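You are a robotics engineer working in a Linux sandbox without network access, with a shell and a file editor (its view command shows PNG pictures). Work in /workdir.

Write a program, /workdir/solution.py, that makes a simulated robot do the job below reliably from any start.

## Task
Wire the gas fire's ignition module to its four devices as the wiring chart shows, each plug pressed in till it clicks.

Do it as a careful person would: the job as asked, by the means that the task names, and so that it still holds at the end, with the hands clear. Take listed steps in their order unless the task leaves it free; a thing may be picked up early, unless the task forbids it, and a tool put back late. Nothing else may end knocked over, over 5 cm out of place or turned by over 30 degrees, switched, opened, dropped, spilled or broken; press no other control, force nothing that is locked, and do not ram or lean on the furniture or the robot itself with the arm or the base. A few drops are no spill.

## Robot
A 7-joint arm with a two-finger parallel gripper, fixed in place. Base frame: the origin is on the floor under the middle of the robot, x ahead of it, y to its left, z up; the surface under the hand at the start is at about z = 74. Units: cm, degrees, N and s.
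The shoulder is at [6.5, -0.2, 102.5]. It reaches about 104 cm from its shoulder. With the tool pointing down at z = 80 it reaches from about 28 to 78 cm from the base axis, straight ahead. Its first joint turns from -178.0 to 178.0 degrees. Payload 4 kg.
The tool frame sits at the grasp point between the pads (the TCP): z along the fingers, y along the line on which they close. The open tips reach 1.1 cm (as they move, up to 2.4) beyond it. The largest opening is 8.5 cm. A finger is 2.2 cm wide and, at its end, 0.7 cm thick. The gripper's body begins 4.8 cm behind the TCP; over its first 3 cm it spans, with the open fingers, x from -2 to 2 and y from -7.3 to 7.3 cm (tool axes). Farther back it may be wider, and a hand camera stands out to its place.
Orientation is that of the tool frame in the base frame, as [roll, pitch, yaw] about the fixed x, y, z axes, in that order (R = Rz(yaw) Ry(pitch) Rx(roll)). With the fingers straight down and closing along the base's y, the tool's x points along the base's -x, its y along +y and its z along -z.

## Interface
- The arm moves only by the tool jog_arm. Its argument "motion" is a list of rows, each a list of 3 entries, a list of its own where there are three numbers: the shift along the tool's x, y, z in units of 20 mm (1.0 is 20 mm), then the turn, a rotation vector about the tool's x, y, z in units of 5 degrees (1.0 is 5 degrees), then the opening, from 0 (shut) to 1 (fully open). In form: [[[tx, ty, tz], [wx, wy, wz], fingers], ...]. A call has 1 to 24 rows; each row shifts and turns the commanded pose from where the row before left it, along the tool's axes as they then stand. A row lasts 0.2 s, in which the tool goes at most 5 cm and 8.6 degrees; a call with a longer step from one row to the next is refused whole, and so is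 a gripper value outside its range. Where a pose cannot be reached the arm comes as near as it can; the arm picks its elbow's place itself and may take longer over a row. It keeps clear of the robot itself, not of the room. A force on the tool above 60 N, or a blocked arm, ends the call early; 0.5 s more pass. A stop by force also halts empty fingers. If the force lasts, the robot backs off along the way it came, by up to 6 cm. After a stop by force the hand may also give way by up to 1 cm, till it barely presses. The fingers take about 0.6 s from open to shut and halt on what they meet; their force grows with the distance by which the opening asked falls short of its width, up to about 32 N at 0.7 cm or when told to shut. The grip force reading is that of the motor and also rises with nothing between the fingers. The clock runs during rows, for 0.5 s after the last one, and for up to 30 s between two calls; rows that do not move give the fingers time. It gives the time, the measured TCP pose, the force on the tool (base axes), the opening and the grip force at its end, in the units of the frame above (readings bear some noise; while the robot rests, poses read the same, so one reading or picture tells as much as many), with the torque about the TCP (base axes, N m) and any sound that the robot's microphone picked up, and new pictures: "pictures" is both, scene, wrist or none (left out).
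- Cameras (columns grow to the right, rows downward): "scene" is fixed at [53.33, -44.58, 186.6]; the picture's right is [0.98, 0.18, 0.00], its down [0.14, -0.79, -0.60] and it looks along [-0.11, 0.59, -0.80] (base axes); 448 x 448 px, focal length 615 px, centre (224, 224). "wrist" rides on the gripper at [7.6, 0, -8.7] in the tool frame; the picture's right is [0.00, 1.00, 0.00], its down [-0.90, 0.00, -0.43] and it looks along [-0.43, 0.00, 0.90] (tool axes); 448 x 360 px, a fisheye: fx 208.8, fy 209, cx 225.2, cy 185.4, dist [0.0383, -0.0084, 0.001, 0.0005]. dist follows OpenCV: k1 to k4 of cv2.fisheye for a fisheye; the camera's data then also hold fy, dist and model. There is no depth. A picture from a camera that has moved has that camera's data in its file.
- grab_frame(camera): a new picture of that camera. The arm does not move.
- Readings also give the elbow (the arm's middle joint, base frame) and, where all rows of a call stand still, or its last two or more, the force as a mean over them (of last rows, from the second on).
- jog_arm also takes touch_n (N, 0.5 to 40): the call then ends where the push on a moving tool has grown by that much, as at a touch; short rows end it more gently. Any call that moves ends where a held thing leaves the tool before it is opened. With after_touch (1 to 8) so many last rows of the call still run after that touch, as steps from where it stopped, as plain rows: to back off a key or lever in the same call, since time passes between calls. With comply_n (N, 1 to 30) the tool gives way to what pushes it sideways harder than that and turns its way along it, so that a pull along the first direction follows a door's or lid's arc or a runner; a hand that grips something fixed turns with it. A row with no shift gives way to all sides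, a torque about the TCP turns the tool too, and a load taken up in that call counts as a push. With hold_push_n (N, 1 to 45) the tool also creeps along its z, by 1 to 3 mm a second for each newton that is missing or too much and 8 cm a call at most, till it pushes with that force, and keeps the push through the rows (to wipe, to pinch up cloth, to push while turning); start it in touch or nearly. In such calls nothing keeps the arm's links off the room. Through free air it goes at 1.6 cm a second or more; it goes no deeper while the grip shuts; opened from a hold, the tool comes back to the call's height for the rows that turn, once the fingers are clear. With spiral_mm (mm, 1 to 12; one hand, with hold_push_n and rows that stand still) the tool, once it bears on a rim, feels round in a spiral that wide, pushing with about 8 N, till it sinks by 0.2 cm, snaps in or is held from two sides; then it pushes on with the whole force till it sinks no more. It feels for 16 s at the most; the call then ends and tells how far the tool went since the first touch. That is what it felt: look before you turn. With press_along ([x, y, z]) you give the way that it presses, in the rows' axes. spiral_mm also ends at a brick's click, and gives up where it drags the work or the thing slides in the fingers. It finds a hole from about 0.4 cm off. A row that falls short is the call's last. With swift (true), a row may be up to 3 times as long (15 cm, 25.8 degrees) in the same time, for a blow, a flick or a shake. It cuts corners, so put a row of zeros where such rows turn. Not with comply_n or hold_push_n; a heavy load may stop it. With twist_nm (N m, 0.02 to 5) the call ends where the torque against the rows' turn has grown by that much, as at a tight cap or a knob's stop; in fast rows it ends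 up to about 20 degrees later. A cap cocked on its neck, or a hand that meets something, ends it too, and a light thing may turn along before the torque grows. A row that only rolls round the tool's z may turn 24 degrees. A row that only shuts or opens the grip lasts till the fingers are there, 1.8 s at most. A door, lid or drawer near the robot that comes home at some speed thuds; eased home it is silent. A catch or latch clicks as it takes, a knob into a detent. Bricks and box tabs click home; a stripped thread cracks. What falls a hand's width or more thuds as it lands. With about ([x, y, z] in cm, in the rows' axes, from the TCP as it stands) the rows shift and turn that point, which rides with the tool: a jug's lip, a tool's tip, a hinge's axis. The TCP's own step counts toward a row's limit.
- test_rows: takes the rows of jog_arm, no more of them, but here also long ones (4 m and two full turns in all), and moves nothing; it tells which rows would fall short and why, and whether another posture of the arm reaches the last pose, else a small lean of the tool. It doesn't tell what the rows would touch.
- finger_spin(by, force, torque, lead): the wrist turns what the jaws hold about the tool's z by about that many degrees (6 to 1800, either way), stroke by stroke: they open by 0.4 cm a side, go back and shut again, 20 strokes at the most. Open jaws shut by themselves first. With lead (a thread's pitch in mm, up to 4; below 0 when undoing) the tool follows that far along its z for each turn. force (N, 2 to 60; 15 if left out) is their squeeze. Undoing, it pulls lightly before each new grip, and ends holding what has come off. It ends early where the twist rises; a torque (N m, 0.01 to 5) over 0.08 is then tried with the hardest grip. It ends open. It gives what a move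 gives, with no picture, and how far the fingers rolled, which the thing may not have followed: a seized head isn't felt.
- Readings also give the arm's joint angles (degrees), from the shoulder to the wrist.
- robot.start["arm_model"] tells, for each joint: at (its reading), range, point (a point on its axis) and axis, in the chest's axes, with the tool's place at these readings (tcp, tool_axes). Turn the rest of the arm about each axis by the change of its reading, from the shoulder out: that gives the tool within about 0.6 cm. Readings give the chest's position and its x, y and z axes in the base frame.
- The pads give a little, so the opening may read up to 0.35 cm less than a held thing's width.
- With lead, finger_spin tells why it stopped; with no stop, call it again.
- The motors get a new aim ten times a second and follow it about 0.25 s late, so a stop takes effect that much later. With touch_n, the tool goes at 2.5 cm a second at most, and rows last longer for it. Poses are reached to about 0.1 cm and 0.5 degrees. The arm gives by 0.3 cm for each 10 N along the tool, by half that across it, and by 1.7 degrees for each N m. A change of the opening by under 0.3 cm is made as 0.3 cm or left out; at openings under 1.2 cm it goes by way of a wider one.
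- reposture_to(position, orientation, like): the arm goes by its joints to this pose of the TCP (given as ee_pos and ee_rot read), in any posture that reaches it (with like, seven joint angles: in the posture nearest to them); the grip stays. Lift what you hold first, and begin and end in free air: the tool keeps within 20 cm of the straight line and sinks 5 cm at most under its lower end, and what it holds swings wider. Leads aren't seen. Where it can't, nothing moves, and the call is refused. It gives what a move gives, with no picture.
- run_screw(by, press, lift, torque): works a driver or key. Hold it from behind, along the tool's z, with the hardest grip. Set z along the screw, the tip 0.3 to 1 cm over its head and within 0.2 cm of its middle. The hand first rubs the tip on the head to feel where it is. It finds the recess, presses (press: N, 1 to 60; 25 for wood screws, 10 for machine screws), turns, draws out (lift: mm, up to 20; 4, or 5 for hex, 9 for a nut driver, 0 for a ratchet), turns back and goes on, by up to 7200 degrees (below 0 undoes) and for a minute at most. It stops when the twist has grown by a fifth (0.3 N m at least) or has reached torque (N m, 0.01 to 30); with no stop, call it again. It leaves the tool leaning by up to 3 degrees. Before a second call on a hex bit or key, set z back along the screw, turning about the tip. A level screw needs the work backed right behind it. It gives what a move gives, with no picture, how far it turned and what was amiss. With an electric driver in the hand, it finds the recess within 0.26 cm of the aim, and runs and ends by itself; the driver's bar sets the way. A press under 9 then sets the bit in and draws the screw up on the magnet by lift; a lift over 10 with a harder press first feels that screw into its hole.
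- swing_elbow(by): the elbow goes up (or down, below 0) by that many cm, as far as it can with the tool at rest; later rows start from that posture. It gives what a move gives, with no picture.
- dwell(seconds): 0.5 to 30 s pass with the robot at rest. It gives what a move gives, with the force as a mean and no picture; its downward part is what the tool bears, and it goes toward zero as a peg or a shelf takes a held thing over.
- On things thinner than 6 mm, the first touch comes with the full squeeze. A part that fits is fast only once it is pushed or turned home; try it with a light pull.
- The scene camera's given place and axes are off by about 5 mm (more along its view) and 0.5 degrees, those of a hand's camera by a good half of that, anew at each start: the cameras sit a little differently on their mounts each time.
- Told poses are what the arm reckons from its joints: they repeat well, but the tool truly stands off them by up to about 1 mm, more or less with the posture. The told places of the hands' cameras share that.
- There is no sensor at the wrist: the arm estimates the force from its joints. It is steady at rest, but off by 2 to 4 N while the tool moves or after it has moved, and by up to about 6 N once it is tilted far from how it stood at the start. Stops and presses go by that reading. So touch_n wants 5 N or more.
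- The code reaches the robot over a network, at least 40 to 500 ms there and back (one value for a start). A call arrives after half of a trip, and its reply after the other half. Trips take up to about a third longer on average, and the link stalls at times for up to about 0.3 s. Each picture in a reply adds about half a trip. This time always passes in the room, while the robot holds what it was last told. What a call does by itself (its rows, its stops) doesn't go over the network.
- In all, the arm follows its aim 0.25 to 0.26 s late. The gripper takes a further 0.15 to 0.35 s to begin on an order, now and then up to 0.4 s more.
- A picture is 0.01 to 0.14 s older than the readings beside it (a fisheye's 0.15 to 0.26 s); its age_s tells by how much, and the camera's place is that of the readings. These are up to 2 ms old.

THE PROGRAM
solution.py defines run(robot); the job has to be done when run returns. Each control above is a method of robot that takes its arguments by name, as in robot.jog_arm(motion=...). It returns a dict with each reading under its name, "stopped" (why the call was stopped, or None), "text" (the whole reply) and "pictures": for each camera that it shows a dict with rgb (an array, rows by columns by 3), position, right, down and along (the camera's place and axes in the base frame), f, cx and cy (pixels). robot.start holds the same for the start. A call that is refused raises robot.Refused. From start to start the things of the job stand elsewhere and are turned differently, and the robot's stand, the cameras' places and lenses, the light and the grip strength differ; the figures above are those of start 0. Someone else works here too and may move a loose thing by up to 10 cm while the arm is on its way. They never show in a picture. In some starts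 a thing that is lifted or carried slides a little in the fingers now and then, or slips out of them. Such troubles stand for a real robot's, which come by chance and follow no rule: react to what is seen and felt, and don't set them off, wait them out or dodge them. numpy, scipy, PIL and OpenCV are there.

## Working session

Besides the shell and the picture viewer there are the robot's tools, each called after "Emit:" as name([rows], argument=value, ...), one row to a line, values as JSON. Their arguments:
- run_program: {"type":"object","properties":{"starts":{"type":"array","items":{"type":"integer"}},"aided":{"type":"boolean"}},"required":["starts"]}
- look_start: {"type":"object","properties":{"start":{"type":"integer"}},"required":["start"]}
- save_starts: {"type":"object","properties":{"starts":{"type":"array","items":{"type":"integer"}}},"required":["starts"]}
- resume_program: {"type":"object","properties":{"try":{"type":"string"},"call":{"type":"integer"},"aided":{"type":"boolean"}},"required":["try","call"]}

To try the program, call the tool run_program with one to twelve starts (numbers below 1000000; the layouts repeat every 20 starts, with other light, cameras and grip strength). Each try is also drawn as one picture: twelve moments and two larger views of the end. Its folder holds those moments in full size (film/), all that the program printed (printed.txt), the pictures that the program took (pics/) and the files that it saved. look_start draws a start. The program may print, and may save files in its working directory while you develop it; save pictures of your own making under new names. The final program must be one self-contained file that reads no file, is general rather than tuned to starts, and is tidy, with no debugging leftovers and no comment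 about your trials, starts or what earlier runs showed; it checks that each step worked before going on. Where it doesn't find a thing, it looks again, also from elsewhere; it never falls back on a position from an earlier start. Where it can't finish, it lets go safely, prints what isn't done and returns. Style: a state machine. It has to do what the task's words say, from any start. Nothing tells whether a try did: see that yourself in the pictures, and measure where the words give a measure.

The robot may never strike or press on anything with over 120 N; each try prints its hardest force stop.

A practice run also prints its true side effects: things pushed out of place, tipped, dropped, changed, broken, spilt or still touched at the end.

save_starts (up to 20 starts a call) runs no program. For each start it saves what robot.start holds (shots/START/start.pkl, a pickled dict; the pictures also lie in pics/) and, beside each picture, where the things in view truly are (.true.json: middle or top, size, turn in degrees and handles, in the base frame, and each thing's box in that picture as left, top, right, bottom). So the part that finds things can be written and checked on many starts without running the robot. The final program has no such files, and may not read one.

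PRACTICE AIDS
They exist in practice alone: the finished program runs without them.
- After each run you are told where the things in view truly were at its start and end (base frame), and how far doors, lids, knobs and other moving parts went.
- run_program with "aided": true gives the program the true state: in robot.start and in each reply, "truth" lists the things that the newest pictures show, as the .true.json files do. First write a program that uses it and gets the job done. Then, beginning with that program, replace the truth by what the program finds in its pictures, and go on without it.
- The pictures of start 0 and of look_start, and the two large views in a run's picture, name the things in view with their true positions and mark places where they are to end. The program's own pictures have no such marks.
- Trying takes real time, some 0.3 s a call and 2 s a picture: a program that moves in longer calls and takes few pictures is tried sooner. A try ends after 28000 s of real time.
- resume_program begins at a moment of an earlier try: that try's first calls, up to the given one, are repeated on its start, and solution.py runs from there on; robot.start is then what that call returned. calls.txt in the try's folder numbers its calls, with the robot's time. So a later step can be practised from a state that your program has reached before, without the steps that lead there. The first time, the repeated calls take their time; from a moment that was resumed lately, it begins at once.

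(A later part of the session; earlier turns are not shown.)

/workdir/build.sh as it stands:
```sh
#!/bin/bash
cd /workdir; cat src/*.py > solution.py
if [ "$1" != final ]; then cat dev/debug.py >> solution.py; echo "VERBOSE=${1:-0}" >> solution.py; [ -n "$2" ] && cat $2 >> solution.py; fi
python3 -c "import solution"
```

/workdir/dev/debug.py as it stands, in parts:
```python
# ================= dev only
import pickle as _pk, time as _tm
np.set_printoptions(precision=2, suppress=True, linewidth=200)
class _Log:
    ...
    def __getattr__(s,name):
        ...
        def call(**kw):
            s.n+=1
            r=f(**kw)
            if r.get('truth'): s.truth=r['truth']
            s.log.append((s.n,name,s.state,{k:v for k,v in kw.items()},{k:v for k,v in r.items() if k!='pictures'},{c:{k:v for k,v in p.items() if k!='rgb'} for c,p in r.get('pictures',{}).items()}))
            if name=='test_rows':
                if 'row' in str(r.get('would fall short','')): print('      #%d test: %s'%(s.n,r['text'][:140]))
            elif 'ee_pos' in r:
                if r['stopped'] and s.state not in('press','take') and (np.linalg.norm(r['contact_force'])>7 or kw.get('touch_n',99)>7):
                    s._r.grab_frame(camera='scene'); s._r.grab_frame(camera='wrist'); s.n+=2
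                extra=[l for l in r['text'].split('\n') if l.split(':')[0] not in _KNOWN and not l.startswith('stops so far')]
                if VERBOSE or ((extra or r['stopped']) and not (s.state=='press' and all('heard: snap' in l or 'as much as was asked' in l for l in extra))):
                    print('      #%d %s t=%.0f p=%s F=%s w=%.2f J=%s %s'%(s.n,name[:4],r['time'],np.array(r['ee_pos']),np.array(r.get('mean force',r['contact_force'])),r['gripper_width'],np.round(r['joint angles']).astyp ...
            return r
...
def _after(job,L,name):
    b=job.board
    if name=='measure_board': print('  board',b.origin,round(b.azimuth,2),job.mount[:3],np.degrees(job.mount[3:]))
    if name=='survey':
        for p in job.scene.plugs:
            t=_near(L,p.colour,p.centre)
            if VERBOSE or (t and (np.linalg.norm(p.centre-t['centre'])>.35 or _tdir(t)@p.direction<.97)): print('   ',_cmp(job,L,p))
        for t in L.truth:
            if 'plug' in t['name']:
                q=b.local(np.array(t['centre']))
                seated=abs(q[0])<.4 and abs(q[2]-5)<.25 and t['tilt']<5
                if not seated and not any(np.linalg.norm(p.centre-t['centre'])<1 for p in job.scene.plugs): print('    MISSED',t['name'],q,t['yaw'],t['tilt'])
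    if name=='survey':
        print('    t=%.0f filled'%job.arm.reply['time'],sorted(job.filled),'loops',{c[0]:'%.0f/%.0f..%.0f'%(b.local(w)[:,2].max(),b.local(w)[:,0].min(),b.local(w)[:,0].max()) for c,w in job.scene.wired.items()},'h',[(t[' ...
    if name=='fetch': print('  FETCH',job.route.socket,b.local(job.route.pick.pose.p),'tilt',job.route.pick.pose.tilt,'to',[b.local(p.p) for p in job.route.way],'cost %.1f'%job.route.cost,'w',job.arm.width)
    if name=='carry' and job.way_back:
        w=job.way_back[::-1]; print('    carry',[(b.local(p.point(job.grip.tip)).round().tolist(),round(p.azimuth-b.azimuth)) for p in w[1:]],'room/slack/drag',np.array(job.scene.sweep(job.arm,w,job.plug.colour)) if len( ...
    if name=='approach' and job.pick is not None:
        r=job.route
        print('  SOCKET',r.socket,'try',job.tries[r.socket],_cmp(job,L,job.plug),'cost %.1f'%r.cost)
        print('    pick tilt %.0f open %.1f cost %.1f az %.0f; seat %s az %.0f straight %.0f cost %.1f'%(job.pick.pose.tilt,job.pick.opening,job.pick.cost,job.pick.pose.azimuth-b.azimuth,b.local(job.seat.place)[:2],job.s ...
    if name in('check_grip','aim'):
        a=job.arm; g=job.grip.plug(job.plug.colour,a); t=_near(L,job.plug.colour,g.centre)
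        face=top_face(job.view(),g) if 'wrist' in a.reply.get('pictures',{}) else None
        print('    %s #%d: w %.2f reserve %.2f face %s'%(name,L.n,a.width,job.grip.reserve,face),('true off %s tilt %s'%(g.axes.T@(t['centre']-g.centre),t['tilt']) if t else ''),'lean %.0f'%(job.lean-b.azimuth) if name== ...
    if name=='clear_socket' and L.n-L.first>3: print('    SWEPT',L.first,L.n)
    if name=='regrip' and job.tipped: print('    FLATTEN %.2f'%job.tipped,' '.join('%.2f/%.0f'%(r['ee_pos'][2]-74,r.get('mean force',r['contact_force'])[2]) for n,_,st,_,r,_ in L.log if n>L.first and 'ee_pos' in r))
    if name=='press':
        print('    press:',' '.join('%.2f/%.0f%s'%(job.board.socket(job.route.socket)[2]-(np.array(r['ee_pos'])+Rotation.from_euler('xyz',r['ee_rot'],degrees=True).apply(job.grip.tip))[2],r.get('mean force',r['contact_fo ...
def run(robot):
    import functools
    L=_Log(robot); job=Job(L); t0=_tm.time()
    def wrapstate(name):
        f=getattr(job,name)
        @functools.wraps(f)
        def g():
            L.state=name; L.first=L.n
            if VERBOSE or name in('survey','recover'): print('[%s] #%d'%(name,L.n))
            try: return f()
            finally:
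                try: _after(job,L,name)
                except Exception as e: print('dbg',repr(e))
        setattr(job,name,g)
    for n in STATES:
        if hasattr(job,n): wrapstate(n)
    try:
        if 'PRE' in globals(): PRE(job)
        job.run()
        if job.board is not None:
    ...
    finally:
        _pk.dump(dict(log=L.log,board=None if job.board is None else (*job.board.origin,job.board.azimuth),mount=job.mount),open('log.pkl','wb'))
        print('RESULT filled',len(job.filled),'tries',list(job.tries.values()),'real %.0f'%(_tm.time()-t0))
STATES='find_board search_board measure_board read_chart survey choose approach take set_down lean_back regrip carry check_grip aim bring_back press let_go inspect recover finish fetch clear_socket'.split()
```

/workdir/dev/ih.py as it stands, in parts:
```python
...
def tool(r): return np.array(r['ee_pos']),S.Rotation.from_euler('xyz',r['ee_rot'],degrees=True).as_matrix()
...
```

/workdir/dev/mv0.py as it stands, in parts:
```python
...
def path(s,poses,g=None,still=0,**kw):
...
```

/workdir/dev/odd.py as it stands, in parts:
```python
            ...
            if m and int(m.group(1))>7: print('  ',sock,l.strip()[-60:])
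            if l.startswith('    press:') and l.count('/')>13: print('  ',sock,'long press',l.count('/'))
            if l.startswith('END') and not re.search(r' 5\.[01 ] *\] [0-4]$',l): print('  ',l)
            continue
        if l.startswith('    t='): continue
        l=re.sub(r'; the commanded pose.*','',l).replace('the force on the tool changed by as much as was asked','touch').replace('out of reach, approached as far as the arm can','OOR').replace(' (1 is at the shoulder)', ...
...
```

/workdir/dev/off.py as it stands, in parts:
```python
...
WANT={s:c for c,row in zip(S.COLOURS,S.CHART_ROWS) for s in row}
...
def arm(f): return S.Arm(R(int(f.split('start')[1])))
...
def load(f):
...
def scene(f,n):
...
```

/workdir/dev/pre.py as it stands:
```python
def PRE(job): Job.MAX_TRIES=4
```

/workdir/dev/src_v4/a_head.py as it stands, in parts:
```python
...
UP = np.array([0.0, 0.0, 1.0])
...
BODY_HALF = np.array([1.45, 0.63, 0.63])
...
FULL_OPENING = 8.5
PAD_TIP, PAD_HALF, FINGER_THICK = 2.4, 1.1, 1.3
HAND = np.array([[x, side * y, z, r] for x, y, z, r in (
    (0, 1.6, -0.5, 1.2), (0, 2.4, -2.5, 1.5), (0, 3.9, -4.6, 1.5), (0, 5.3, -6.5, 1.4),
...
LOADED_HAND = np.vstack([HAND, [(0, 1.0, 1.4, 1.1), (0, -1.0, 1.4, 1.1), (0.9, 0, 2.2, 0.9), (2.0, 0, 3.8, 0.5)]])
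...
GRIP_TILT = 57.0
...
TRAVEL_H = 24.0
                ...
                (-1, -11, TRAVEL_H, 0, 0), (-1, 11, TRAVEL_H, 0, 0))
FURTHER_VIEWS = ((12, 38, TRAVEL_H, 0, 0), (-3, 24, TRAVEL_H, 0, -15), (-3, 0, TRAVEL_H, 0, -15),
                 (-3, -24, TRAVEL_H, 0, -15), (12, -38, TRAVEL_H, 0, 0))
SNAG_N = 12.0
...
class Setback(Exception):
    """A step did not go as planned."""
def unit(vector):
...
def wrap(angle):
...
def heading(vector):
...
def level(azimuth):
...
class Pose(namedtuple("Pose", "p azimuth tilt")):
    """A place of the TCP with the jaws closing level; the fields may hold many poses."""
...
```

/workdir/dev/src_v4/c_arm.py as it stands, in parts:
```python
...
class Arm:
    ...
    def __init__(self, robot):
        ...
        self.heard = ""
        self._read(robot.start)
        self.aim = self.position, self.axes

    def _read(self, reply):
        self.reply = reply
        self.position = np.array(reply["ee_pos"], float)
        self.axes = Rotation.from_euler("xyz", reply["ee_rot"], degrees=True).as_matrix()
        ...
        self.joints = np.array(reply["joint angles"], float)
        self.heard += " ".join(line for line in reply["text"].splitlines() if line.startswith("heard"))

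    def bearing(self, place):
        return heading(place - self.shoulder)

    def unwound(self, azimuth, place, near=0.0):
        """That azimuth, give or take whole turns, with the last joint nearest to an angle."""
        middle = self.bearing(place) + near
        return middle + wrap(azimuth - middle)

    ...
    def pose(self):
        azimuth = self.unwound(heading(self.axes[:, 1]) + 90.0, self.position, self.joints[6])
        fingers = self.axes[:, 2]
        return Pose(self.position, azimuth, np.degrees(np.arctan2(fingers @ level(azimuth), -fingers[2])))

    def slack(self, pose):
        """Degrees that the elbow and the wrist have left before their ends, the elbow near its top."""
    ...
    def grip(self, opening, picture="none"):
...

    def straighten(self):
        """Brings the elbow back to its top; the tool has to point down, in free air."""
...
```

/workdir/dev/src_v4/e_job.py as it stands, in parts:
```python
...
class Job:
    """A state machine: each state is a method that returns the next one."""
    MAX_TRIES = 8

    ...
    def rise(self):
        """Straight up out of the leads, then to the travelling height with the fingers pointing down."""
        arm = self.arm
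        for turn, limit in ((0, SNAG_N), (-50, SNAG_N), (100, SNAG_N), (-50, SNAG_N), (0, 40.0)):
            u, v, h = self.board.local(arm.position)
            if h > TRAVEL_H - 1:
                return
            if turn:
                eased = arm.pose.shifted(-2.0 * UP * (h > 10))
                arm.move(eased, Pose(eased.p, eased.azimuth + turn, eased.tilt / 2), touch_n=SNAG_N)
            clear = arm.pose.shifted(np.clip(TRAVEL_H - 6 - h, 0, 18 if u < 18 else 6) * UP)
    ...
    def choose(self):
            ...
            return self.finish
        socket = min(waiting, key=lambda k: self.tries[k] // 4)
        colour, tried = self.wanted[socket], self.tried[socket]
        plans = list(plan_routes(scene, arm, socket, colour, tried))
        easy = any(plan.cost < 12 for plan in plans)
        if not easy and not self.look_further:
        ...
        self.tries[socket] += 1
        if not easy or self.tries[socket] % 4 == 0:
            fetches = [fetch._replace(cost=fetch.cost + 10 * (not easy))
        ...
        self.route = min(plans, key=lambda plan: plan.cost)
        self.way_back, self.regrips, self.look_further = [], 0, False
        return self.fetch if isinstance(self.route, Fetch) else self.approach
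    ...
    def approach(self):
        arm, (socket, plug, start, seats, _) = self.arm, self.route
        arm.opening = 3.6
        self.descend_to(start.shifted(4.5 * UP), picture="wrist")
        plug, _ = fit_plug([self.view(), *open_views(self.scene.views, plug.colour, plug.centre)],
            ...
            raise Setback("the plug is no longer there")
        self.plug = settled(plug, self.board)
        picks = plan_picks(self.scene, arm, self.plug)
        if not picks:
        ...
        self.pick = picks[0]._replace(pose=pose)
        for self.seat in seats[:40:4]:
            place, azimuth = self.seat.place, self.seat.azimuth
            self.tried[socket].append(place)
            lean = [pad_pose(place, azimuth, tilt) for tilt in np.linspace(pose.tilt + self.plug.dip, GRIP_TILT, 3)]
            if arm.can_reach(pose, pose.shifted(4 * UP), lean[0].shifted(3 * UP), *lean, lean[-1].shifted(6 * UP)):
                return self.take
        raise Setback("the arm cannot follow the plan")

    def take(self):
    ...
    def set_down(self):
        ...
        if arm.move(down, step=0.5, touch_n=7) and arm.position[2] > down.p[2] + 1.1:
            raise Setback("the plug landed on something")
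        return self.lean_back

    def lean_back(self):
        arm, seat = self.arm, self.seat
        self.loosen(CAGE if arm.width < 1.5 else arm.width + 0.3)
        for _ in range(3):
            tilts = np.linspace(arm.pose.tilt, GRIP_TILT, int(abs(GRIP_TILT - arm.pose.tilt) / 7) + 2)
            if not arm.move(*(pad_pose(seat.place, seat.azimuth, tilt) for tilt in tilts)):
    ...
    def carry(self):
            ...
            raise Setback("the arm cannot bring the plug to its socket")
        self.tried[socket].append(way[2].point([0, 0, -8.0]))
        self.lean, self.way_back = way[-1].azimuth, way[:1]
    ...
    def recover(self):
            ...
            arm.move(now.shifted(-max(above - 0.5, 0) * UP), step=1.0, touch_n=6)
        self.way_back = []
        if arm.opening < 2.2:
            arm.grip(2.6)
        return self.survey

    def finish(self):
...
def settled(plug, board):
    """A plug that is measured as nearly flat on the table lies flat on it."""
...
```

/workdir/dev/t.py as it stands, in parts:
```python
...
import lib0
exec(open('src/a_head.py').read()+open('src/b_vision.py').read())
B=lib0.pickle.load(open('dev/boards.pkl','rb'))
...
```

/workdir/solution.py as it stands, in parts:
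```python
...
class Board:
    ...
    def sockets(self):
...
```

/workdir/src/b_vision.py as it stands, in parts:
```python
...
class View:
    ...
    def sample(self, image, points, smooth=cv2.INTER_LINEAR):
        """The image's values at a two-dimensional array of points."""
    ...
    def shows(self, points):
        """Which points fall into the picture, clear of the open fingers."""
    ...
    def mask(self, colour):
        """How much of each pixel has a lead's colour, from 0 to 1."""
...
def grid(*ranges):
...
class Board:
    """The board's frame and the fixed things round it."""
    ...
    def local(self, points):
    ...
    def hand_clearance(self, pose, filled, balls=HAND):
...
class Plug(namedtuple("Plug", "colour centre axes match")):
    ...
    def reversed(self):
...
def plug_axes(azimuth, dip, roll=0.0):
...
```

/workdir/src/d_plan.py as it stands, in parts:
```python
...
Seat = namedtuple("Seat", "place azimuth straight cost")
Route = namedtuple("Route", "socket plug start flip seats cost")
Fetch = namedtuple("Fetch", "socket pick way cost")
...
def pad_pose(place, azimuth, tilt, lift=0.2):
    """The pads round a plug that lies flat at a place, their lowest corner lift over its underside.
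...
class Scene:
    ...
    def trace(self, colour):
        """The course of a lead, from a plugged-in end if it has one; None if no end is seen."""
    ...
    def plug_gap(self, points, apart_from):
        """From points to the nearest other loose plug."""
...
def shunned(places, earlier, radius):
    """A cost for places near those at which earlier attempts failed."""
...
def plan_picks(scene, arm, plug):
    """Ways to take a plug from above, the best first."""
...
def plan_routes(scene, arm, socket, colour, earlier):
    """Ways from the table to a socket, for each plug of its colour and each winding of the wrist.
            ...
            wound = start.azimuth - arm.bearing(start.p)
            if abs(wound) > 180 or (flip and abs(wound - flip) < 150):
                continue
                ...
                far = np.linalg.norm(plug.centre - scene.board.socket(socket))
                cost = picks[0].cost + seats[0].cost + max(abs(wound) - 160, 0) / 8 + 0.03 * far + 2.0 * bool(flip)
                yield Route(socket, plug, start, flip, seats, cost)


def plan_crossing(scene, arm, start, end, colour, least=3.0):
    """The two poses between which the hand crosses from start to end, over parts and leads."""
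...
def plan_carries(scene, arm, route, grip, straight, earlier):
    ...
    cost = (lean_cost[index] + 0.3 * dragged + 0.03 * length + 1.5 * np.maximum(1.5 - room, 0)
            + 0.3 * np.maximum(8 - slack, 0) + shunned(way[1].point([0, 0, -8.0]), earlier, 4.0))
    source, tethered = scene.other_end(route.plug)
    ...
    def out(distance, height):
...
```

View /workdir/v/a.png

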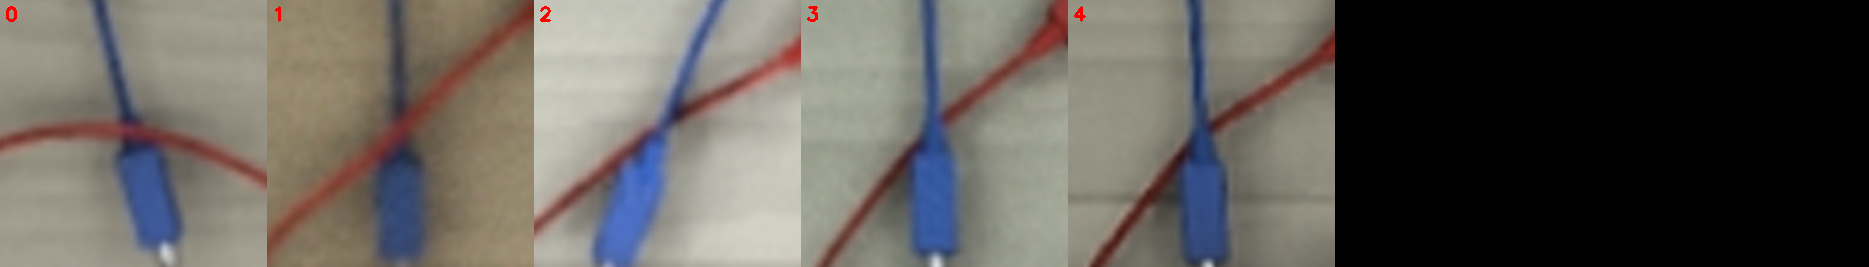

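```bash
cd /workdir && python3 - <<'E'
p='src/b_vision.py'; s=open(p).read()
s+='''

def unbroken(views, colour, course, k):
    """How well a lead shows all along its course near a point; little where another lies over it."""
    along = unit(np.gradient(course, axis=0)[k])
    points = course[k] + grid(np.arange(-1.2, 1.21, 0.1), np.arange(-0.6, 0.61, 0.1)) @ [along, np.cross(UP, along)]
    return np.mean([view.sample(view.mask(colour), points).max(1).min()
                    for view in views if view.shows(course[k])] or [0.0])
'''
open(p,'w').write(s)

p='src/d_plan.py'; s=open(p).read()
s=s.replace('''Route = namedtuple("Route", "socket plug start flip seats cost")''','''# flip: the hand takes the plug the other way round. aside: it only puts the plug down again.
Route = namedtuple("Route", "socket plug start flip aside seats cost")''')
s=s.replace("yield Route(socket, plug, start, flip, seats, cost)","yield Route(socket, plug, start, flip, bool(flip), seats, cost)")
s=s.replace('''def plan_crossing(''','''def plan_clearings(scene, arm, socket, colour):
    """Ways to swing aside a loose plug whose lead lies over the half-wired lead of that colour."""
    board, under = scene.board, scene.wired[colour]
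    for plug in (plug for plug in scene.plugs if plug.colour not in scene.wired):
        course = scene.trace(plug.colour)
        course = min(course, course[::-1], key=lambda points: np.linalg.norm(points[0] - plug.centre))
        course = np.vstack([plug.along(np.arange(2.0, -2.0, -1.0)), course])
        gaps = np.linalg.norm(course[:18, None, :2] - under[:, :2], axis=-1)
        k, j = np.unravel_index(gaps.argmin(), gaps.shape)
        lead = unbroken(scene.views, plug.colour, course, k) - unbroken(scene.views, colour, under, j)
        if gaps[k, j] > 0.75 or lead < 0.15:
            continue
        flip = 180 * (plug.direction @ level(arm.bearing(plug.centre)) < 0)
        for pick in plan_picks(scene, arm, plug.reversed() if flip else plug)[:1]:
            seats, pivot = [], course[k + 12]
            for swing in np.arange(-100.0, 101.0, 10.0):
                swung = pivot + (course[:k + 6] - pivot) @ plug_axes(swing, 0.0).T
                place = np.array([*swung[2, :2], board.origin[2] + BODY_HALF[2]])
                pose = pad_pose(place, pick.pose.azimuth + swing, 0.0)
                gap = min(np.linalg.norm(swung[:, None, :2] - under[:, :2], axis=-1).min(),
                          scene.plug_gap(swung, plug).min() + 1.0)
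                if gap > 1.5 and board.hand_clearance(pose, scene.filled, LOADED_HAND) > -0.5 and arm.slack(pose) > 6:
                    cost = abs(swing) / 40 + max(4.5 - gap, 0) + 0.4 * max(15 - board.local(place)[0], 0)
                    seats.append(Seat(place, pose.azimuth, None, cost))
            if seats:
                yield Route(socket, plug, pick.pose, flip, True, sorted(seats, key=lambda seat: seat.cost), pick.cost)


def plan_crossing(''')
open(p,'w').write(s)

p='src/c_arm.py'; s=open(p).read()
a=s.index('    def straighten')
s=s[:a]+'''    def tool_at(self, joints):
        """The TCP's place and orientation at these joint angles."""
        model = self.robot.start["arm_model"]
        p, axes = np.array(model["tcp"]), Rotation.from_matrix(np.transpose(model["tool_axes"]))
        for change, point, axis in list(zip(joints - model["at"], model["point"], model["axis"]))[::-1]:
            spin = Rotation.from_rotvec(np.radians(change) * np.array(axis))
            p, axes = point + spin.apply(p - point), spin * axes
        return (p + self.robot.start["chest position"]).tolist(), axes.as_euler("xyz", degrees=True).tolist()

    def straighten(self):
        """Brings the elbow back to its top and unfolds the wrist; the tool has to point down, in free air.

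        From a posture that is far off it goes in stages, for which the tool swings up and out."""
        if abs(self.joints[2]) < 35 and abs(self.joints[4]) < 60 and self.joints[5] > 0:
            return
        bearing, start = self.bearing(self.position), self.joints
        usual = np.array([bearing, 15.0, 0.0, 100.0, 0.0, 65.0, wrap(self.pose.azimuth - bearing)])
        end = (self.reply["ee_pos"], self.reply["ee_rot"]), usual
        stages = [(self.tool_at(joints), joints) for joints in np.linspace(start, usual, 5)[1:-1]]
        stages = [stage for stage in stages if stage[0][0][2] > self.position[2] - 3.0]
        for way in ([end], [*stages, end]):
            try:
                for (position, orientation), joints in way:
                    self._read(self.robot.reposture_to(position=position, orientation=orientation,
                                                       like=joints.tolist()))
                break
            except self.robot.Refused:
                continue
        self.aim = self.position, self.axes
'''
open(p,'w').write(s)

p='src/e_job.py'; s=open(p).read()
s=s.replace("MAX_TRIES = 8","MAX_TRIES = 10")
s=s.replace("self.tries[k] // 4)","self.tries[k] // 5)").replace("self.tries[socket] % 4 == 0","self.tries[socket] % 5 == 0")
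s=s.replace('''        plans = list(plan_routes(scene, arm, socket, colour, tried))
''','''        plans = list(plan_clearings(scene, arm, socket, colour)) if colour in scene.wired and len(tried) < 2 else []
        plans = [plan for plan in plans if plan.cost < 12] or list(plan_routes(scene, arm, socket, colour, tried))
''')
s=s.replace("arm, (socket, plug, start, seats, _) = self.arm, self.route","arm, (socket, plug, start, flip, aside, seats, _) = self.arm, self.route")
s=s.replace('''        self.plug = settled(plug, self.board)
''','''        self.plug = settled(plug.reversed() if flip else plug, self.board)
''')
s=s.replace('''        for self.seat in seats[:40:4]:
            place, azimuth = self.seat.place, self.seat.azimuth
            self.tried[socket].append(place)
            lean = [pad_pose(place, azimuth, tilt) for tilt in np.linspace(pose.tilt + self.plug.dip, GRIP_TILT, 3)]
''','''        flat = pose.tilt + self.plug.dip
        for self.seat in seats[::4]:
            place, azimuth = self.seat.place, self.seat.azimuth
            self.tried[socket].append(place)
            lean = [pad_pose(place, azimuth, tilt) for tilt in np.linspace(flat, flat if aside else GRIP_TILT, 3)]
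''')
s=s.replace('''            raise Setback("the plug landed on something")
        return self.lean_back
''','''            raise Setback("the plug landed on something")
        return self.leave if self.route.aside else self.lean_back

    def leave(self):
        self.arm.grip(2.6)
        self.tried[self.route.socket][-1] = self.route.plug.centre + 99 * UP
        return self.survey
''')
open(p,'w').write(s)
E
./build.sh 0 dev/pre.py; cat > dev/cl.py <<'E'
import sys,glob,pickle,time; sys.path.insert(0,'/workdir/dev')
import off,cv2,numpy as np; S=off.S
np.set_printoptions(precision=1,suppress=True)
for p in sorted(glob.glob(f'/workdir/cache/{sys.argv[1]}*.pkl')):
    f=p.split('/')[-1][:-4]; arm=off.arm(f)
    for n,sc,T in pickle.load(open(p,'rb')):
        k=next(k for k in S.SOCKET_ORDER if k not in sc.filled); b=sc.board; col=off.WANT[k]
        if col not in sc.wired or k not in map(int,sys.argv[2].split(',')): continue
        t=time.time()
        for r in S.plan_clearings(sc,arm,k,col):
            s=r.seats[0]; print(f,n,k,r.plug.colour,b.local(r.plug.centre),'az %.0f'%(r.start.azimuth-b.azimuth),r.flip,'->',b.local(s.place),'az %.0f'%(s.azimuth-b.azimuth),'cost %.1f %.1f'%(r.cost,s.cost),len(r.seats),'%.0fs'%(time.time()-t),flush=True)
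E
timeout 500 python3 dev/cl.py 017 2 & timeout 500 python3 dev/cl.py 017 3,5; wait
python3 - <<'E'
import sys,pickle; sys.path.insert(0,'/workdir/dev')
import off,numpy as np; S=off.S
np.set_printoptions(precision=1,suppress=True)
for f,ns in (('017_start7',(144,179,220)),('017_start5',(311,))):
    a=off.arm(f); D=pickle.load(open(f'/workdir/runs/{f}/log.pkl','rb')); b=S.Board(*D['board'])
    for n,name,st,kw,r,p in D['log']:
        if n in ns:
            a._read(r); print(n,np.array(a.tool_at(a.joints)).ravel(),r['ee_pos'],r['ee_rot'])
            be=a.bearing(a.position); usual=np.array([be,15,0,100,0,65,S.wrap(a.pose.azimuth-be)])
            print('  ',[b.local(np.array(a.tool_at(j)[0])) for j in np.linspace(a.joints,usual,9)])
E
```

```text
144 [  30.1   -9.    98.  -180.     0.     0.1] [30.16, -8.96, 98.03] [-179.9, 0.0, 0.2]
   [array([-1.1, 11. , 24. ]), array([10.5,  3.1, 22.9]), array([20.2, -4. , 24.6]), array([ 25.7, -10.7,  27.7]), array([ 26.1, -16.4,  29.8]), array([ 22.8, -19. ,  29.1]), array([ 18.2, -16.1,  26.1]), array([14.5, -7.1, 23.6]), array([11.7,  6.4, 24.9])]
179 [  30.2  -31.    98.  -179.9    0.1   -0. ] [30.24, -30.99, 97.98] [-179.9, 0.0, -0.1]
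   [array([ -1., -11.,  24.]), array([  9. , -19. ,  24.8]), array([ 14.8, -27.1,  29.5]), array([ 14.8, -34.3,  34.6]), array([  9.9, -38.9,  36.9]), array([  3.2, -39.3,  35.1]), array([ -1.8, -34.3,  30.4]), array([ -3. , -24.3,  25.9]), array([ -0.9, -10.9,  24.9])]
220 [ 30.2  -9.   98.  179.8   0.2  -0.1] [30.24, -8.99, 97.99] [179.9, 0.1, -0.1]
   [array([-1., 11., 24.]), array([11.1,  3.8, 23.1]), array([21. , -2.9, 25.1]), array([26.4, -9.5, 28.3]), array([ 26.7, -15.3,  30.5]), array([ 23.2, -18.1,  29.7]), array([ 18.5, -15.5,  26.5]), array([14.6, -6.8, 23.8]), array([11.7,  6.4, 24.9])]
311 [  30.3    1.    98.1 -179.8    0.2   -0.3] [30.34, 0.95, 98.13] [-179.8, 0.3, -0.3]
   [array([-0.9, 11. , 24.1]), array([-1.8, 12.1, 29. ]), array([-2.5, 11.8, 32.8]), array([-2.4, 10.6, 35.3]), array([-0.9,  8.9, 36.3]), array([ 1.9,  7.6, 35.5]), array([ 5.8,  7.5, 33.1]), array([10. ,  8.8, 29.4]), array([14.1, 11.7, 24.9])]
```

```bash
cd /workdir && python3 - <<'E'
p='src/d_plan.py'; s=open(p).read()
s=s.replace("board.hand_clearance(pose, scene.filled, LOADED_HAND) > -0.5 and","board.hand_clearance(pose, scene.filled) > 0.8 and")
open(p,'w').write(s)
p='src/a_head.py'; s=open(p).read()
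s=s.replace('''FURTHER_VIEWS = ((12, 38, TRAVEL_H, 0, 0), (-3, 24, TRAVEL_H, 0, -15), (-3, 0, TRAVEL_H, 0, -15),
                 (-3, -24, TRAVEL_H, 0, -15), (12, -38, TRAVEL_H, 0, 0))''','''FURTHER_VIEWS = ((-3, 24, TRAVEL_H, 0, -15), (12, 38, TRAVEL_H, 0, 0), (12, -38, TRAVEL_H, 0, 0),
                 (-3, -24, TRAVEL_H, 0, -15), (-3, 0, TRAVEL_H, 0, -15))''')
open(p,'w').write(s)
E
./build.sh 0 dev/pre.py; timeout 500 python3 dev/cl.py 017 2 & 
cat > dev/sw.py <<'E'
import sys,glob,re; sys.path.insert(0,'/workdir/dev')
import ih,cv2,numpy as np; S=ih.S
ims=[]
for d in sorted(glob.glob(f'/workdir/runs/{sys.argv[1]}_*')):
    f=d.split('/')[-1]; txt=''.join(open(x).read() for x in glob.glob(d+'/printed.txt')+glob.glob(d+'/dbg.txt'))
    ns=[int(n) for n in re.findall(r'SWEPT (\d+)',txt)]
    if not ns: continue
    D,out=ih.load(f)
    for n in ns:
        o=next(o for o in out if o['n']>n)
        im=cv2.resize((255*(o['pic']['rgb'][150:240,190:260,::-1]/255.)**.7).astype(np.uint8),None,fx=3.4,fy=3.4,interpolation=cv2.INTER_CUBIC)
        cv2.putText(im,f"{f[9:]} #{o['n']}",(5,20),0,.6,(0,0,255),2); ims.append(im)
while len(ims)%8: ims.append(ims[0]*0)
cv2.imwrite('/workdir/v/a.png',np.vstack([np.hstack(ims[k:k+8]) for k in range(0,len(ims),8)]))
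E
python3 dev/sw.py 017; wait
```

```text
017_start5 140 2 blue [12.7  1.7  0.7] az -22 180 -> [17.   7.8  0.6] az -52 cost 0.4 0.8 9 2s
017_start6 126 2 blue [13.  12.8  0.6] az 1 180 -> [25.  27.   0.6] az -79 cost 0.0 2.0 8 1s
017_start8 142 2 blue [10.4 13.9  0.7] az 2 180 -> [21.5 -0.6  0.6] az 82 cost 0.6 2.0 9 1s
```

View /workdir/v/a.png

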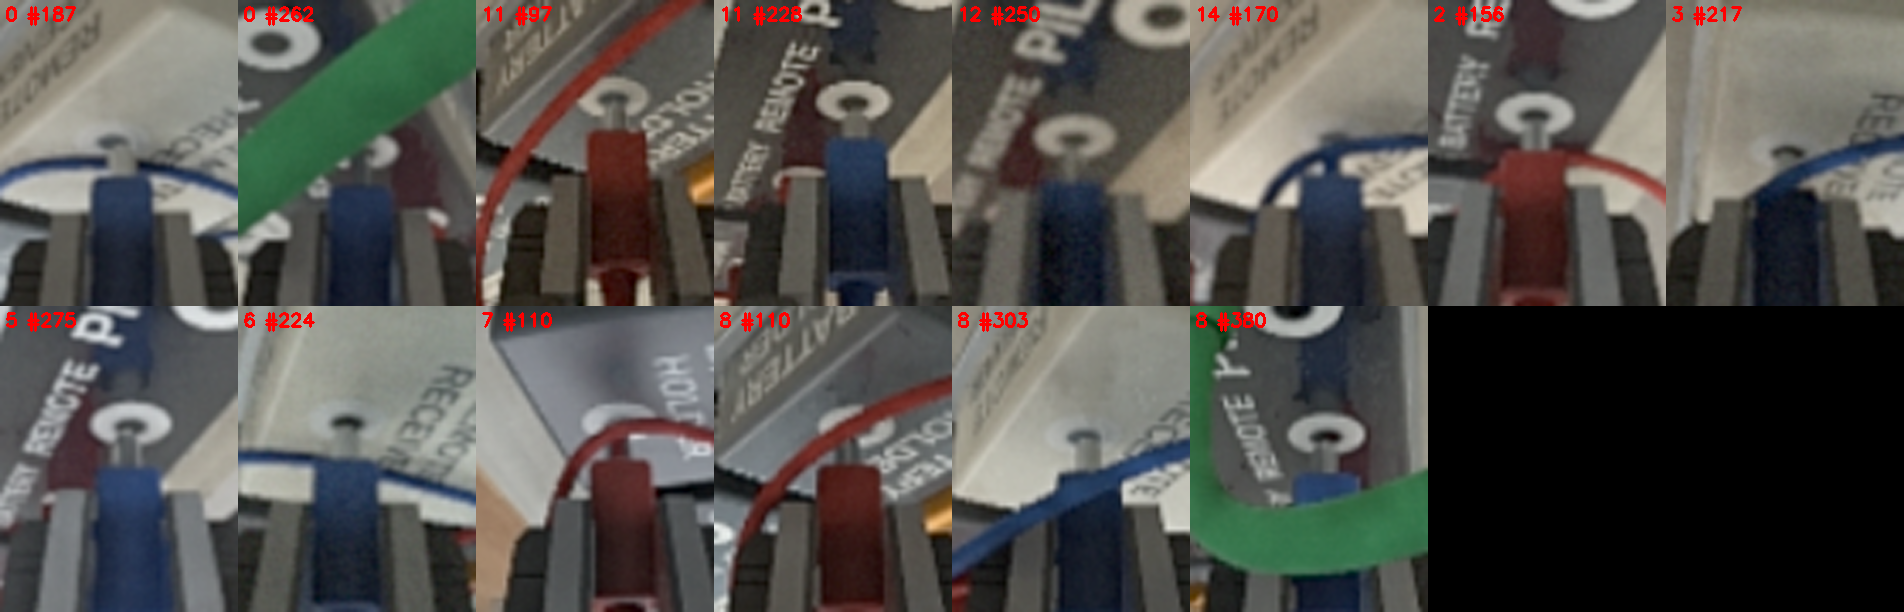

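```bash
cd /workdir && python3 - <<'E'
p='src/d_plan.py'; s=open(p).read()
a=s.index("            seats, pivot = [], course[k + 12]"); b=s.index("def plan_crossing(")
s=s[:a]+'''            shifts = grid(np.arange(-9.0, 9.1, 1.5), np.arange(-9.0, 9.1, 1.5), [0.0]).reshape(-1, 3)
            moved = course[:k + 6] + shifts[:, None] * np.linspace(1.0, 0.5, k + 6)[:, None]
            place = (plug.centre + shifts) * [1, 1, 0] + (board.origin[2] + BODY_HALF[2]) * UP
            swing = wrap(heading(place - course[k + 12]) - heading(plug.centre - course[k + 12]))
            poses = pad_pose(place, pick.pose.azimuth + swing, 0.0)
            gap = np.linalg.norm(moved[:, :, None, :2] - np.vstack([under, course[k + 18:]])[:, :2], axis=-1).min((1, 2))
            gap = np.minimum(gap, scene.plug_gap(moved, plug).min(1) + 1.0)
            cost = (np.linalg.norm(shifts, axis=1) / 6 + np.abs(swing) / 60 + np.maximum(4.0 - gap, 0)
                    + 0.3 * np.maximum(15 - board.local(place)[:, 0], 0))
            fits = (gap > 1.5) & (board.hand_clearance(poses, scene.filled) > 0.8) & (arm.slack(poses) > 6)
            seats = [Seat(place[n], poses.azimuth[n], None, cost[n]) for n in np.argsort(cost) if fits[n]]
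            if seats:
                yield Route(socket, plug, pick.pose, flip, True, seats[:40], pick.cost + seats[0].cost)


'''+s[b:]
open(p,'w').write(s)
E
./build.sh 0 dev/pre.py; timeout 500 python3 dev/cl.py 017_start[568] 2; grep -n "SOCKET 1 \|SOCKET 2 " -A1 runs/017_start{0,3,9}/printed.txt | cut -c1-170
```

```text
017_start5 140 2 blue [12.7  1.7  0.7] az -22 180 -> [17.2  6.2  0.6] az -48 cost 1.9 1.5 40 2s
017_start6 126 2 blue [13.  12.8  0.6] az 1 180 -> [16.  18.8  0.6] az -27 cost 1.7 1.7 40 1s
017_start8 142 2 blue [10.4 13.9  0.7] az 2 180 -> [21.  13.9  0.6] az -5 cost 2.5 1.9 39 1s
runs/017_start0/printed.txt:22:  SOCKET 1 try 1 r [16.31  7.8   0.63] az180 dip0 m0.93 | err [0.   0.02 0.03] ang 0 tilt 90 cost 2.9
runs/017_start0/printed.txt-23-    pick tilt 0 open 3.0 cost 0.0 az 180; seat [20.5 10. ] az 105 straight 134 cost 0.8
--
runs/017_start0/printed.txt:32:  SOCKET 2 try 1 r [14.52 -3.98  0.63] az-125 dip0 m0.95 | err [-0.03  0.13 -0.07] ang 1 tilt 89 cost 0.9
runs/017_start0/printed.txt-33-    pick tilt 0 open 3.0 cost 0.0 az -125; seat [14.5 -4. ] az -90 straight -90 cost 0.4
--
runs/017_start3/printed.txt:22:  SOCKET 1 try 1 r [23.82 -1.74  0.63] az151 dip-0 m0.92 | err [ 0.02 -0.14  0.03] ang 0 tilt 90 cost 5.5
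runs/017_start3/printed.txt-23-    pick tilt 0 open 3.0 cost 0.0 az 151; seat [25. -2.] az 75 straight 126 cost 2.8
--
runs/017_start3/printed.txt:31:  SOCKET 2 try 1 r [ 13.37 -12.53   0.63] az-73 dip0 m0.85 | err [ 0.04 -0.02  0.03] ang 42 tilt 90 cost 2.8
runs/017_start3/printed.txt-32-    pick tilt 0 open 3.0 cost 0.0 az -73; seat [20.5  4. ] az -75 straight -90 cost 2.0
--
runs/017_start9/printed.txt:25:  SOCKET 1 try 1 r [21.13 -2.21  0.63] az167 dip0 m0.93 | err [0.11 0.05 0.03] ang 1 tilt 90 cost 2.8
runs/017_start9/printed.txt-26-    pick tilt 0 open 3.0 cost 0.0 az 167; seat [20.5  4. ] az 105 straight 125 cost 1.3
--
runs/017_start9/printed.txt:42:  SOCKET 1 try 2 r [21.01  2.78  0.63] az139 dip0 m0.93 | err [ 0.   -0.    0.03] ang 0 tilt 90 cost 2.0
runs/017_start9/printed.txt-43-    pick tilt 0 open 3.0 cost 0.0 az 139; seat [23.5 18. ] az 105 straight 125 cost 1.2
--
runs/017_start9/printed.txt:51:  SOCKET 2 try 1 r [17.01 -9.8   0.63] az-64 dip0 m0.91 | err [-0.13  0.07  0.03] ang 15 tilt 90 cost 1.5
runs/017_start9/printed.txt-52-    pick tilt 0 open 3.0 cost 0.0 az -64; seat [16. -4.] az -75 straight -90 cost 0.7
```

```bash
cd /workdir && python3 - <<'E'
p='src/d_plan.py'; s=open(p).read()
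s=s.replace("scene.plug_gap(moved, plug).min(1) + 1.0)","scene.plug_gap(moved[:, :5], plug).min(1) + 1.0)")
s=s.replace("if abs(wound) > 180 or (flip and abs(wound - flip) < 150):","if abs(wound) > 168 or (flip and abs(wound - flip) < 140):")
s=s.replace('''                cost = picks[0].cost + seats[0].cost + max(abs(wound) - 160, 0) / 8 + 0.03 * far + 2.0 * bool(flip)
''','''                cost = (picks[0].cost + seats[0].cost + max(abs(wound) - 150, 0) / 8 + 0.03 * far
                        + 2.0 * bool(flip) + shunned(start.point(CAMERA), earlier, 2.0))
''')
s=s.replace("shunned(way[1].point([0, 0, -8.0]), earlier, 4.0)","shunned(way[1].point(CAMERA), earlier, 4.0)")
open(p,'w').write(s)

p='src/a_head.py'; s=open(p).read()
s=s.replace("PAD_TIP, PAD_HALF, FINGER_THICK = 2.4, 1.1, 1.3\n","PAD_TIP, PAD_HALF = 2.4, 1.1\nCAMERA = (7.6, 0.0, -8.7)\n")
open(p,'w').write(s)

p='src/c_arm.py'; s=open(p).read()
s=s.replace('''        self._read(robot.start)
        self.aim = self.position, self.axes

    def _read(self, reply):
        self.reply = reply
''','''        self._read(robot.start, afresh=True)

    def _read(self, reply, afresh=False):
        """Takes in a reply. The hand's azimuth counts whole turns: afresh from the last joint, else from before."""
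        self.reply = reply
''')
s=s.replace('''        self.heard += " ".join(line for line in reply["text"].splitlines() if line.startswith("heard"))
''','''        self.heard += " ".join(line for line in reply["text"].splitlines() if line.startswith("heard"))
        if afresh:
            self.aim, self.azimuth = (self.position, self.axes), self.bearing(self.position) + self.joints[6]
        self.azimuth += wrap(heading(self.axes[:, 1]) + 90.0 - self.azimuth)
''')
s=s.replace('''    def unwound(self, azimuth, place, near=0.0):
        """That azimuth, give or take whole turns, with the last joint nearest to an angle."""
        middle = self.bearing(place) + near
''','''    def unwound(self, azimuth, place):
        """That azimuth, give or take whole turns, with the last joint nearest to its middle."""
        middle = self.bearing(place)
''')
s=s.replace('''        azimuth = self.unwound(heading(self.axes[:, 1]) + 90.0, self.position, self.joints[6])
        fingers = self.axes[:, 2]
        return Pose(self.position, azimuth, np.degrees(np.arctan2(fingers @ level(azimuth), -fingers[2])))
''','''        fingers = self.axes[:, 2]
        return Pose(self.position, self.azimuth, np.degrees(np.arctan2(fingers @ level(self.azimuth), -fingers[2])))
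''')
s=s.replace('''                    self._read(self.robot.reposture_to(position=position, orientation=orientation,
                                                       like=joints.tolist()))
                break
            except self.robot.Refused:
                continue
        self.aim = self.position, self.axes
''','''                    reply = self.robot.reposture_to(position=position, orientation=orientation, like=joints.tolist())
                    self._read(reply, afresh=True)
                return
            except self.robot.Refused:
                continue
''')
open(p,'w').write(s)

p='src/e_job.py'; s=open(p).read()
s=s.replace("if colour in scene.wired and len(tried) < 2 else []","if colour in scene.wired and self.tries[socket] < 2 else []")
s=s.replace('''        arm.opening = 3.6
''','''        self.tried[socket].append(start.point(CAMERA))
        arm.opening = 3.6
''')
s=s.replace('''            self.tried[socket].append(place)
            lean =''','''            lean =''')
s=s.replace('''                return self.take
''','''                return self.take
            self.tried[socket].append(place)
''')
s=s.replace('''        self.arm.grip(2.6)
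        self.tried[self.route.socket][-1] = self.route.plug.centre + 99 * UP
        return self.survey
''','''        self.arm.grip(2.6)
        return self.survey
''')
s=s.replace("way[2].point([0, 0, -8.0])","way[2].point(CAMERA)")
s=s.replace('''        arm = self.arm
        if arm.opening == 0 and arm.width > 0.1:
            if self.way_back:
                self.regrips += 5
                return self.bring_back
''','''        arm = self.arm
        if self.seat:
            self.tried[self.route.socket].append(self.seat.place)
        if arm.opening == 0 and arm.width > 0.1:
            if self.way_back:
                self.route = self.route._replace(aside=True)
                return self.bring_back
''')
s=s.replace('''        self.way_back = []
        if arm.opening < 2.2:
            arm.grip(2.6)
        return self.survey
''','''        self.way_back = []
        return self.leave if arm.opening < 2.2 else self.survey
''')
s=s.replace("self.way_back, self.regrips, self.look_further = [], 0, False","self.seat, self.way_back, self.regrips, self.look_further = None, [], 0, False")
s=s.replace('''        arm = self.arm
        self.rise()
        arm.opening = FULL_OPENING
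''','''        arm, self.seat = self.arm, None
        self.rise()
        arm.opening = FULL_OPENING
''').replace("self.seat, self.way_back, self.regrips, self.look_further = None, [], 0, False","self.way_back, self.regrips, self.look_further = [], 0, False")
open(p,'w').write(s)

p='dev/debug.py'; s=open(p).read()
s=s.replace("import pickle as _pk, time as _tm\n","""import pickle as _pk, time as _tm, builtins as _bi
_out=[]
def print(*a):
    t=' '.join(str(x) for x in a); _out.append(t)
    if t.startswith(('RESULT','Not done','dbg')): _bi.print(t)
""")
s=s.replace("""'real %.0f'%(_tm.time()-t0))""","""'real %.0f'%(_tm.time()-t0))
        open('dbg.txt','w').write('\\n'.join(_out)+'\\n')""")
s=s.replace("job.seat.straight-b.azimuth,job.seat.cost))","(job.seat.straight or 0)-b.azimuth,job.seat.cost),'ASIDE '+job.plug.colour+' flip %d'%r.flip if r.aside else '')")
s=s.replace("if name=='approach' and job.pick is not None:","if name=='approach' and job.pick is not None and job.seat is not None:")
s=s.replace("finish fetch clear_socket'","finish fetch clear_socket leave'")
s=s.replace("""            if name=='test_rows':""","""            if name=='reposture_to': print('      #%d repo'%s.n,np.round(r['joint angles']).astype(int))
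            if name=='test_rows':""")
s=s.replace("            r=f(**kw)\n","""            try: r=f(**kw)
            except s.Refused as e: print('      #%d REFUSED %s %s'%(s.n,name,str(e)[:150])); raise
""")
open(p,'w').write(s)
s=open('dev/odd.py').read().replace('printed.txt','dbg.txt').replace("        if l.startswith('    t='): continue","        if l.startswith('    t=') or ' repo [' in l: continue")
s=s.replace("            if l.startswith('    press:')","            if 'ASIDE' in l and sock[0] in '5234': print('  ',sock,l.strip()[-80:])\n            if l.startswith('    press:')")
open('dev/odd.py','w').write(s)
open('dev/pre.py','w').write("def PRE(job): Job.MAX_TRIES=6\n")
E
./build.sh 0 dev/pre.py; timeout 500 python3 dev/cl.py 017_start[568] 2; sed -n '/def straighten/,$p' src/c_arm.py; grep -n "FINGER_THICK" src/*.py
```

```text
017_start5 140 2 blue [12.7  1.7  0.7] az -22 180 -> [17.2  6.2  0.6] az -48 cost 1.9 1.5 40 2s
017_start6 126 2 blue [13.  12.8  0.6] az 1 180 -> [16.  18.8  0.6] az -27 cost 1.7 1.7 40 1s
017_start8 142 2 blue [10.4 13.9  0.7] az 2 180 -> [21.  13.9  0.6] az -5 cost 2.5 1.9 40 1s
    def straighten(self):
        """Brings the elbow back to its top and unfolds the wrist; the tool has to point down, in free air.

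        From a posture that is far off it goes in stages, for which the tool swings up and out."""
        if abs(self.joints[2]) < 35 and abs(self.joints[4]) < 60 and self.joints[5] > 0:
            return
        bearing, start = self.bearing(self.position), self.joints
        usual = np.array([bearing, 15.0, 0.0, 100.0, 0.0, 65.0, wrap(self.pose.azimuth - bearing)])
        end = (self.reply["ee_pos"], self.reply["ee_rot"]), usual
        stages = [(self.tool_at(joints), joints) for joints in np.linspace(start, usual, 5)[1:-1]]
        stages = [stage for stage in stages if stage[0][0][2] > self.position[2] - 3.0]
        for way in ([end], [*stages, end]):
            try:
                for (position, orientation), joints in way:
                    reply = self.robot.reposture_to(position=position, orientation=orientation, like=joints.tolist())
                    self._read(reply, afresh=True)
                return
            except self.robot.Refused:
                continue
```

```bash
cd /workdir && cat > dev/mkpre.py <<'E'
# mkpre.py RUN call [stop when n filled]: builds solution.py to resume there
import sys,pickle,os; sys.path.insert(0,'/workdir/dev')
import off,numpy as np; S=off.S
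f,call=sys.argv[1],int(sys.argv[2]); stop=int(sys.argv[3]) if len(sys.argv)>3 else 9
D=pickle.load(open(f'/workdir/runs/{f}/log.pkl','rb')); b=S.Board(*D['board']); filled={}; leans={}
for n,name,st,kw,r,p in D['log']:
    if n<=call and 'heard: snap' in r['text']:
        P,A=off.ih.tool(r); k=int(np.argmin(np.linalg.norm(b.sockets()-P-A@[1.9,0,3.8],axis=1))); filled[k]=off.WANT[k]; leans[k]=float(S.heading(A[:,1])+90)
open('/workdir/dev/pre_r.py','w').write(f'''def PRE(job):
    job.board=Board(*{[float(x) for x in D['board']]}); job.mount=np.array({D['mount'].tolist()}); job.filled.update({filled}); job.leans.update({leans})
    job.find_board=lambda: job.survey
    ch=job.choose
    def choose(): return None if len(job.filled)>={stop} else ch()
    job.choose=choose
''')
print(filled); os.system('/workdir/build.sh 0 dev/pre_r.py')
E
python3 dev/mkpre.py 017_start7 139 4
```

```text
{6: 'green', 5: 'green', 1: 'red'}
```

Emit:
resume_program(try="017_start7", call=139, aided=true)

```text
start 7: the program ran to its end; ended at 414 s after 46 calls; force stops 0; side effects: none; picture: runs/019_start7/film.png
truly, at the start (base frame, cm): red lead middle [59.7, -28.0, 74.3]; red plug middle [50.6, -21.0, 74.6], turned -99.0 degrees; red plug middle [48.8, -31.9, 74.6], turned -99.0 degrees; blue lead middle [56.0, -14.8, 74.3]; blue plug middle [47.9, -6.6, 74.6], turned -107.0 degrees; blue plug middle [44.7, -17.1, 74.6], turned -107.0 degrees; yellow lead middle [60.6, 1.1, 74.3]; yellow plug middle [54.3, 10.8, 74.6], turned -119.0 degrees; yellow plug middle [49.0, 1.2, 74.6], turned -119.0 degrees; green lead middle [55.4, -47.0, 74.3]; green plug middle [45.7, -40.7, 74.6], turned -95.0 degrees; green plug middle [44.8, -51.7, 74.6], turned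 -95.0 degrees
truly, at the end (base frame, cm): red lead middle [31.0, -8.4, 83.4]; red plug middle [31.3, -13.7, 79.0], turned 17.0 degrees; red plug middle [31.3, -6.5, 79.0], turned 165.0 degrees; blue lead middle [56.1, -14.2, 74.3]; blue plug middle [47.9, -6.6, 74.6], turned -106.0 degrees; blue plug middle [44.5, -16.6, 74.6], turned -99.0 degrees; yellow lead middle [60.6, 1.1, 74.3]; yellow plug middle [54.3, 10.8, 74.6], turned -119.0 degrees; yellow plug middle [49.0, 1.2, 74.6], turned -119.0 degrees; green lead middle [28.1, -27.0, 85.6]; green plug middle [31.3, -26.3, 79.0], turned 66.0 degrees; green plug middle [31.3, -33.5, 79.0], turned -60.0 degrees
RESULT filled 4 tries [0, 0, 0, 1, 0, 0, 0, 0] real 165
```

```bash
cd /workdir && cat runs/019*/dbg.txt | cut -c1-200; python3 dev/mkpre.py 017_start8 141 6
```

```text
[survey] #0
      #6 REFUSED reposture_to it found no way there; nothing moved
      #7 repo [ 33  38  92 117 106 -49 -66]
      #8 repo [ 14  29  59 112  68  -9 -34]
      #9 repo [ -3  22  30 106  36  28  -9]
      #10 repo [-32  -2 -11 122   0  60  22]
    t=327 filled [1, 5, 6] loops {'r': '9/-2..14', 'g': '15/-9..1'} h []
  SOCKET 2 try 1 r [14.64  0.35  0.63] az67 dip-0 m0.90 | err [-0.   -0.07  0.03] ang 0 tilt 90 cost 3.9
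    pick tilt 0 open 3.0 cost 0.5 az 67; seat [11.5 20. ] az 120 straight -90 cost 2.8 
    check_grip #20: w 1.29 reserve 0.20 face [ 1.5  -1.43  0.01] true off [-0.01  0.01  0.07] tilt 91 
    check_grip #23: w 1.33 reserve 1.21 face [ 1.5  -1.39 -0.02] true off [ 0.02 -0.01  0.07] tilt 91 
    carry [([8.0, 19.0, 9.0], 82), ([-0.0, 6.0, 6.0], -73), ([-0.0, 6.0, 5.0], -73)] room/slack/drag [ 1.6  13.67  0.  ] maxF 3
    aim #28: w 1.33 reserve 1.17 face [ 1.5  -1.4  -0.01] true off [0.04 0.01 0.07] tilt 2 lean -73
    press: -0.51/1 0.36/1s 0.36/6 0.50/12 0.73/13 0.93/15! 0.93/23
[survey] #39
    t=414 filled [1, 2, 5, 6] loops {'r': '15/-3..3', 'g': '15/-9..1'} h []
END red plug [0.04 6.3  5.  ] 1
END red plug [ 0.03 13.5   5.  ] 1
END blue plug [16.63 13.42  0.6 ] 90
END blue plug [13.24  3.41  0.6 ] 90
END yellow plug [23.02 30.82  0.6 ] 90
END yellow plug [17.73 21.22  0.6 ] 90
END green plug [ 0.05 -6.3   5.  ] 0
END green plug [  0.06 -13.5    5.  ] 0
RESULT filled 4 tries [0, 0, 0, 1, 0, 0, 0, 0] real 165
{6: 'green', 5: 'green', 1: 'red'}
```

Emit:
resume_program(try="017_start8", call=141, aided=true)

```text
start 8: the program ran to its end; ended at 902 s after 309 calls; force stops 0; side effects: none; picture: runs/020_start8/film.png
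truly, at the start (base frame, cm): red lead middle [61.7, 39.6, 74.3]; red plug middle [54.6, 30.5, 74.6], turned -17.0 degrees; red plug middle [65.3, 28.6, 74.6], turned -9.0 degrees; blue lead middle [60.1, 37.5, 74.4]; blue plug middle [49.0, 34.4, 74.6], turned -45.0 degrees; blue plug middle [56.6, 26.5, 74.6], turned -46.0 degrees; yellow lead middle [52.4, 55.5, 74.3]; yellow plug middle [43.5, 49.0, 74.6], turned -31.0 degrees; yellow plug middle [52.9, 43.4, 74.6], turned -31.0 degrees; green lead middle [85.3, 25.8, 74.3]; green plug middle [73.6, 22.3, 74.6], turned -9.0 degrees; green plug middle [84.5, 20.6, 74.6], turned -9.0 degrees
truly, at the end (base frame, cm): red lead middle [43.1, 24.9, 81.1]; red plug middle [46.0, 19.5, 79.0], turned -162.0 degrees; red plug middle [40.9, 24.6, 79.0], turned -100.0 degrees; blue lead middle [39.0, 20.3, 84.6]; blue plug middle [48.9, 16.5, 79.0], turned 28.0 degrees; blue plug middle [34.5, 31.0, 79.0], turned -98.0 degrees; yellow lead middle [52.4, 55.5, 74.3]; yellow plug middle [43.5, 49.0, 74.6], turned -31.0 degrees; yellow plug middle [52.9, 43.4, 74.6], turned -31.0 degrees; green lead middle [56.5, 8.7, 84.7]; green plug middle [60.0, 5.5, 79.0], turned -8.0 degrees; green plug middle [54.9, 10.6, 79.0], turned -108.0 degrees
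RESULT filled 6 tries [0, 0, 0, 2, 2, 2, 0, 0] real 1050
```

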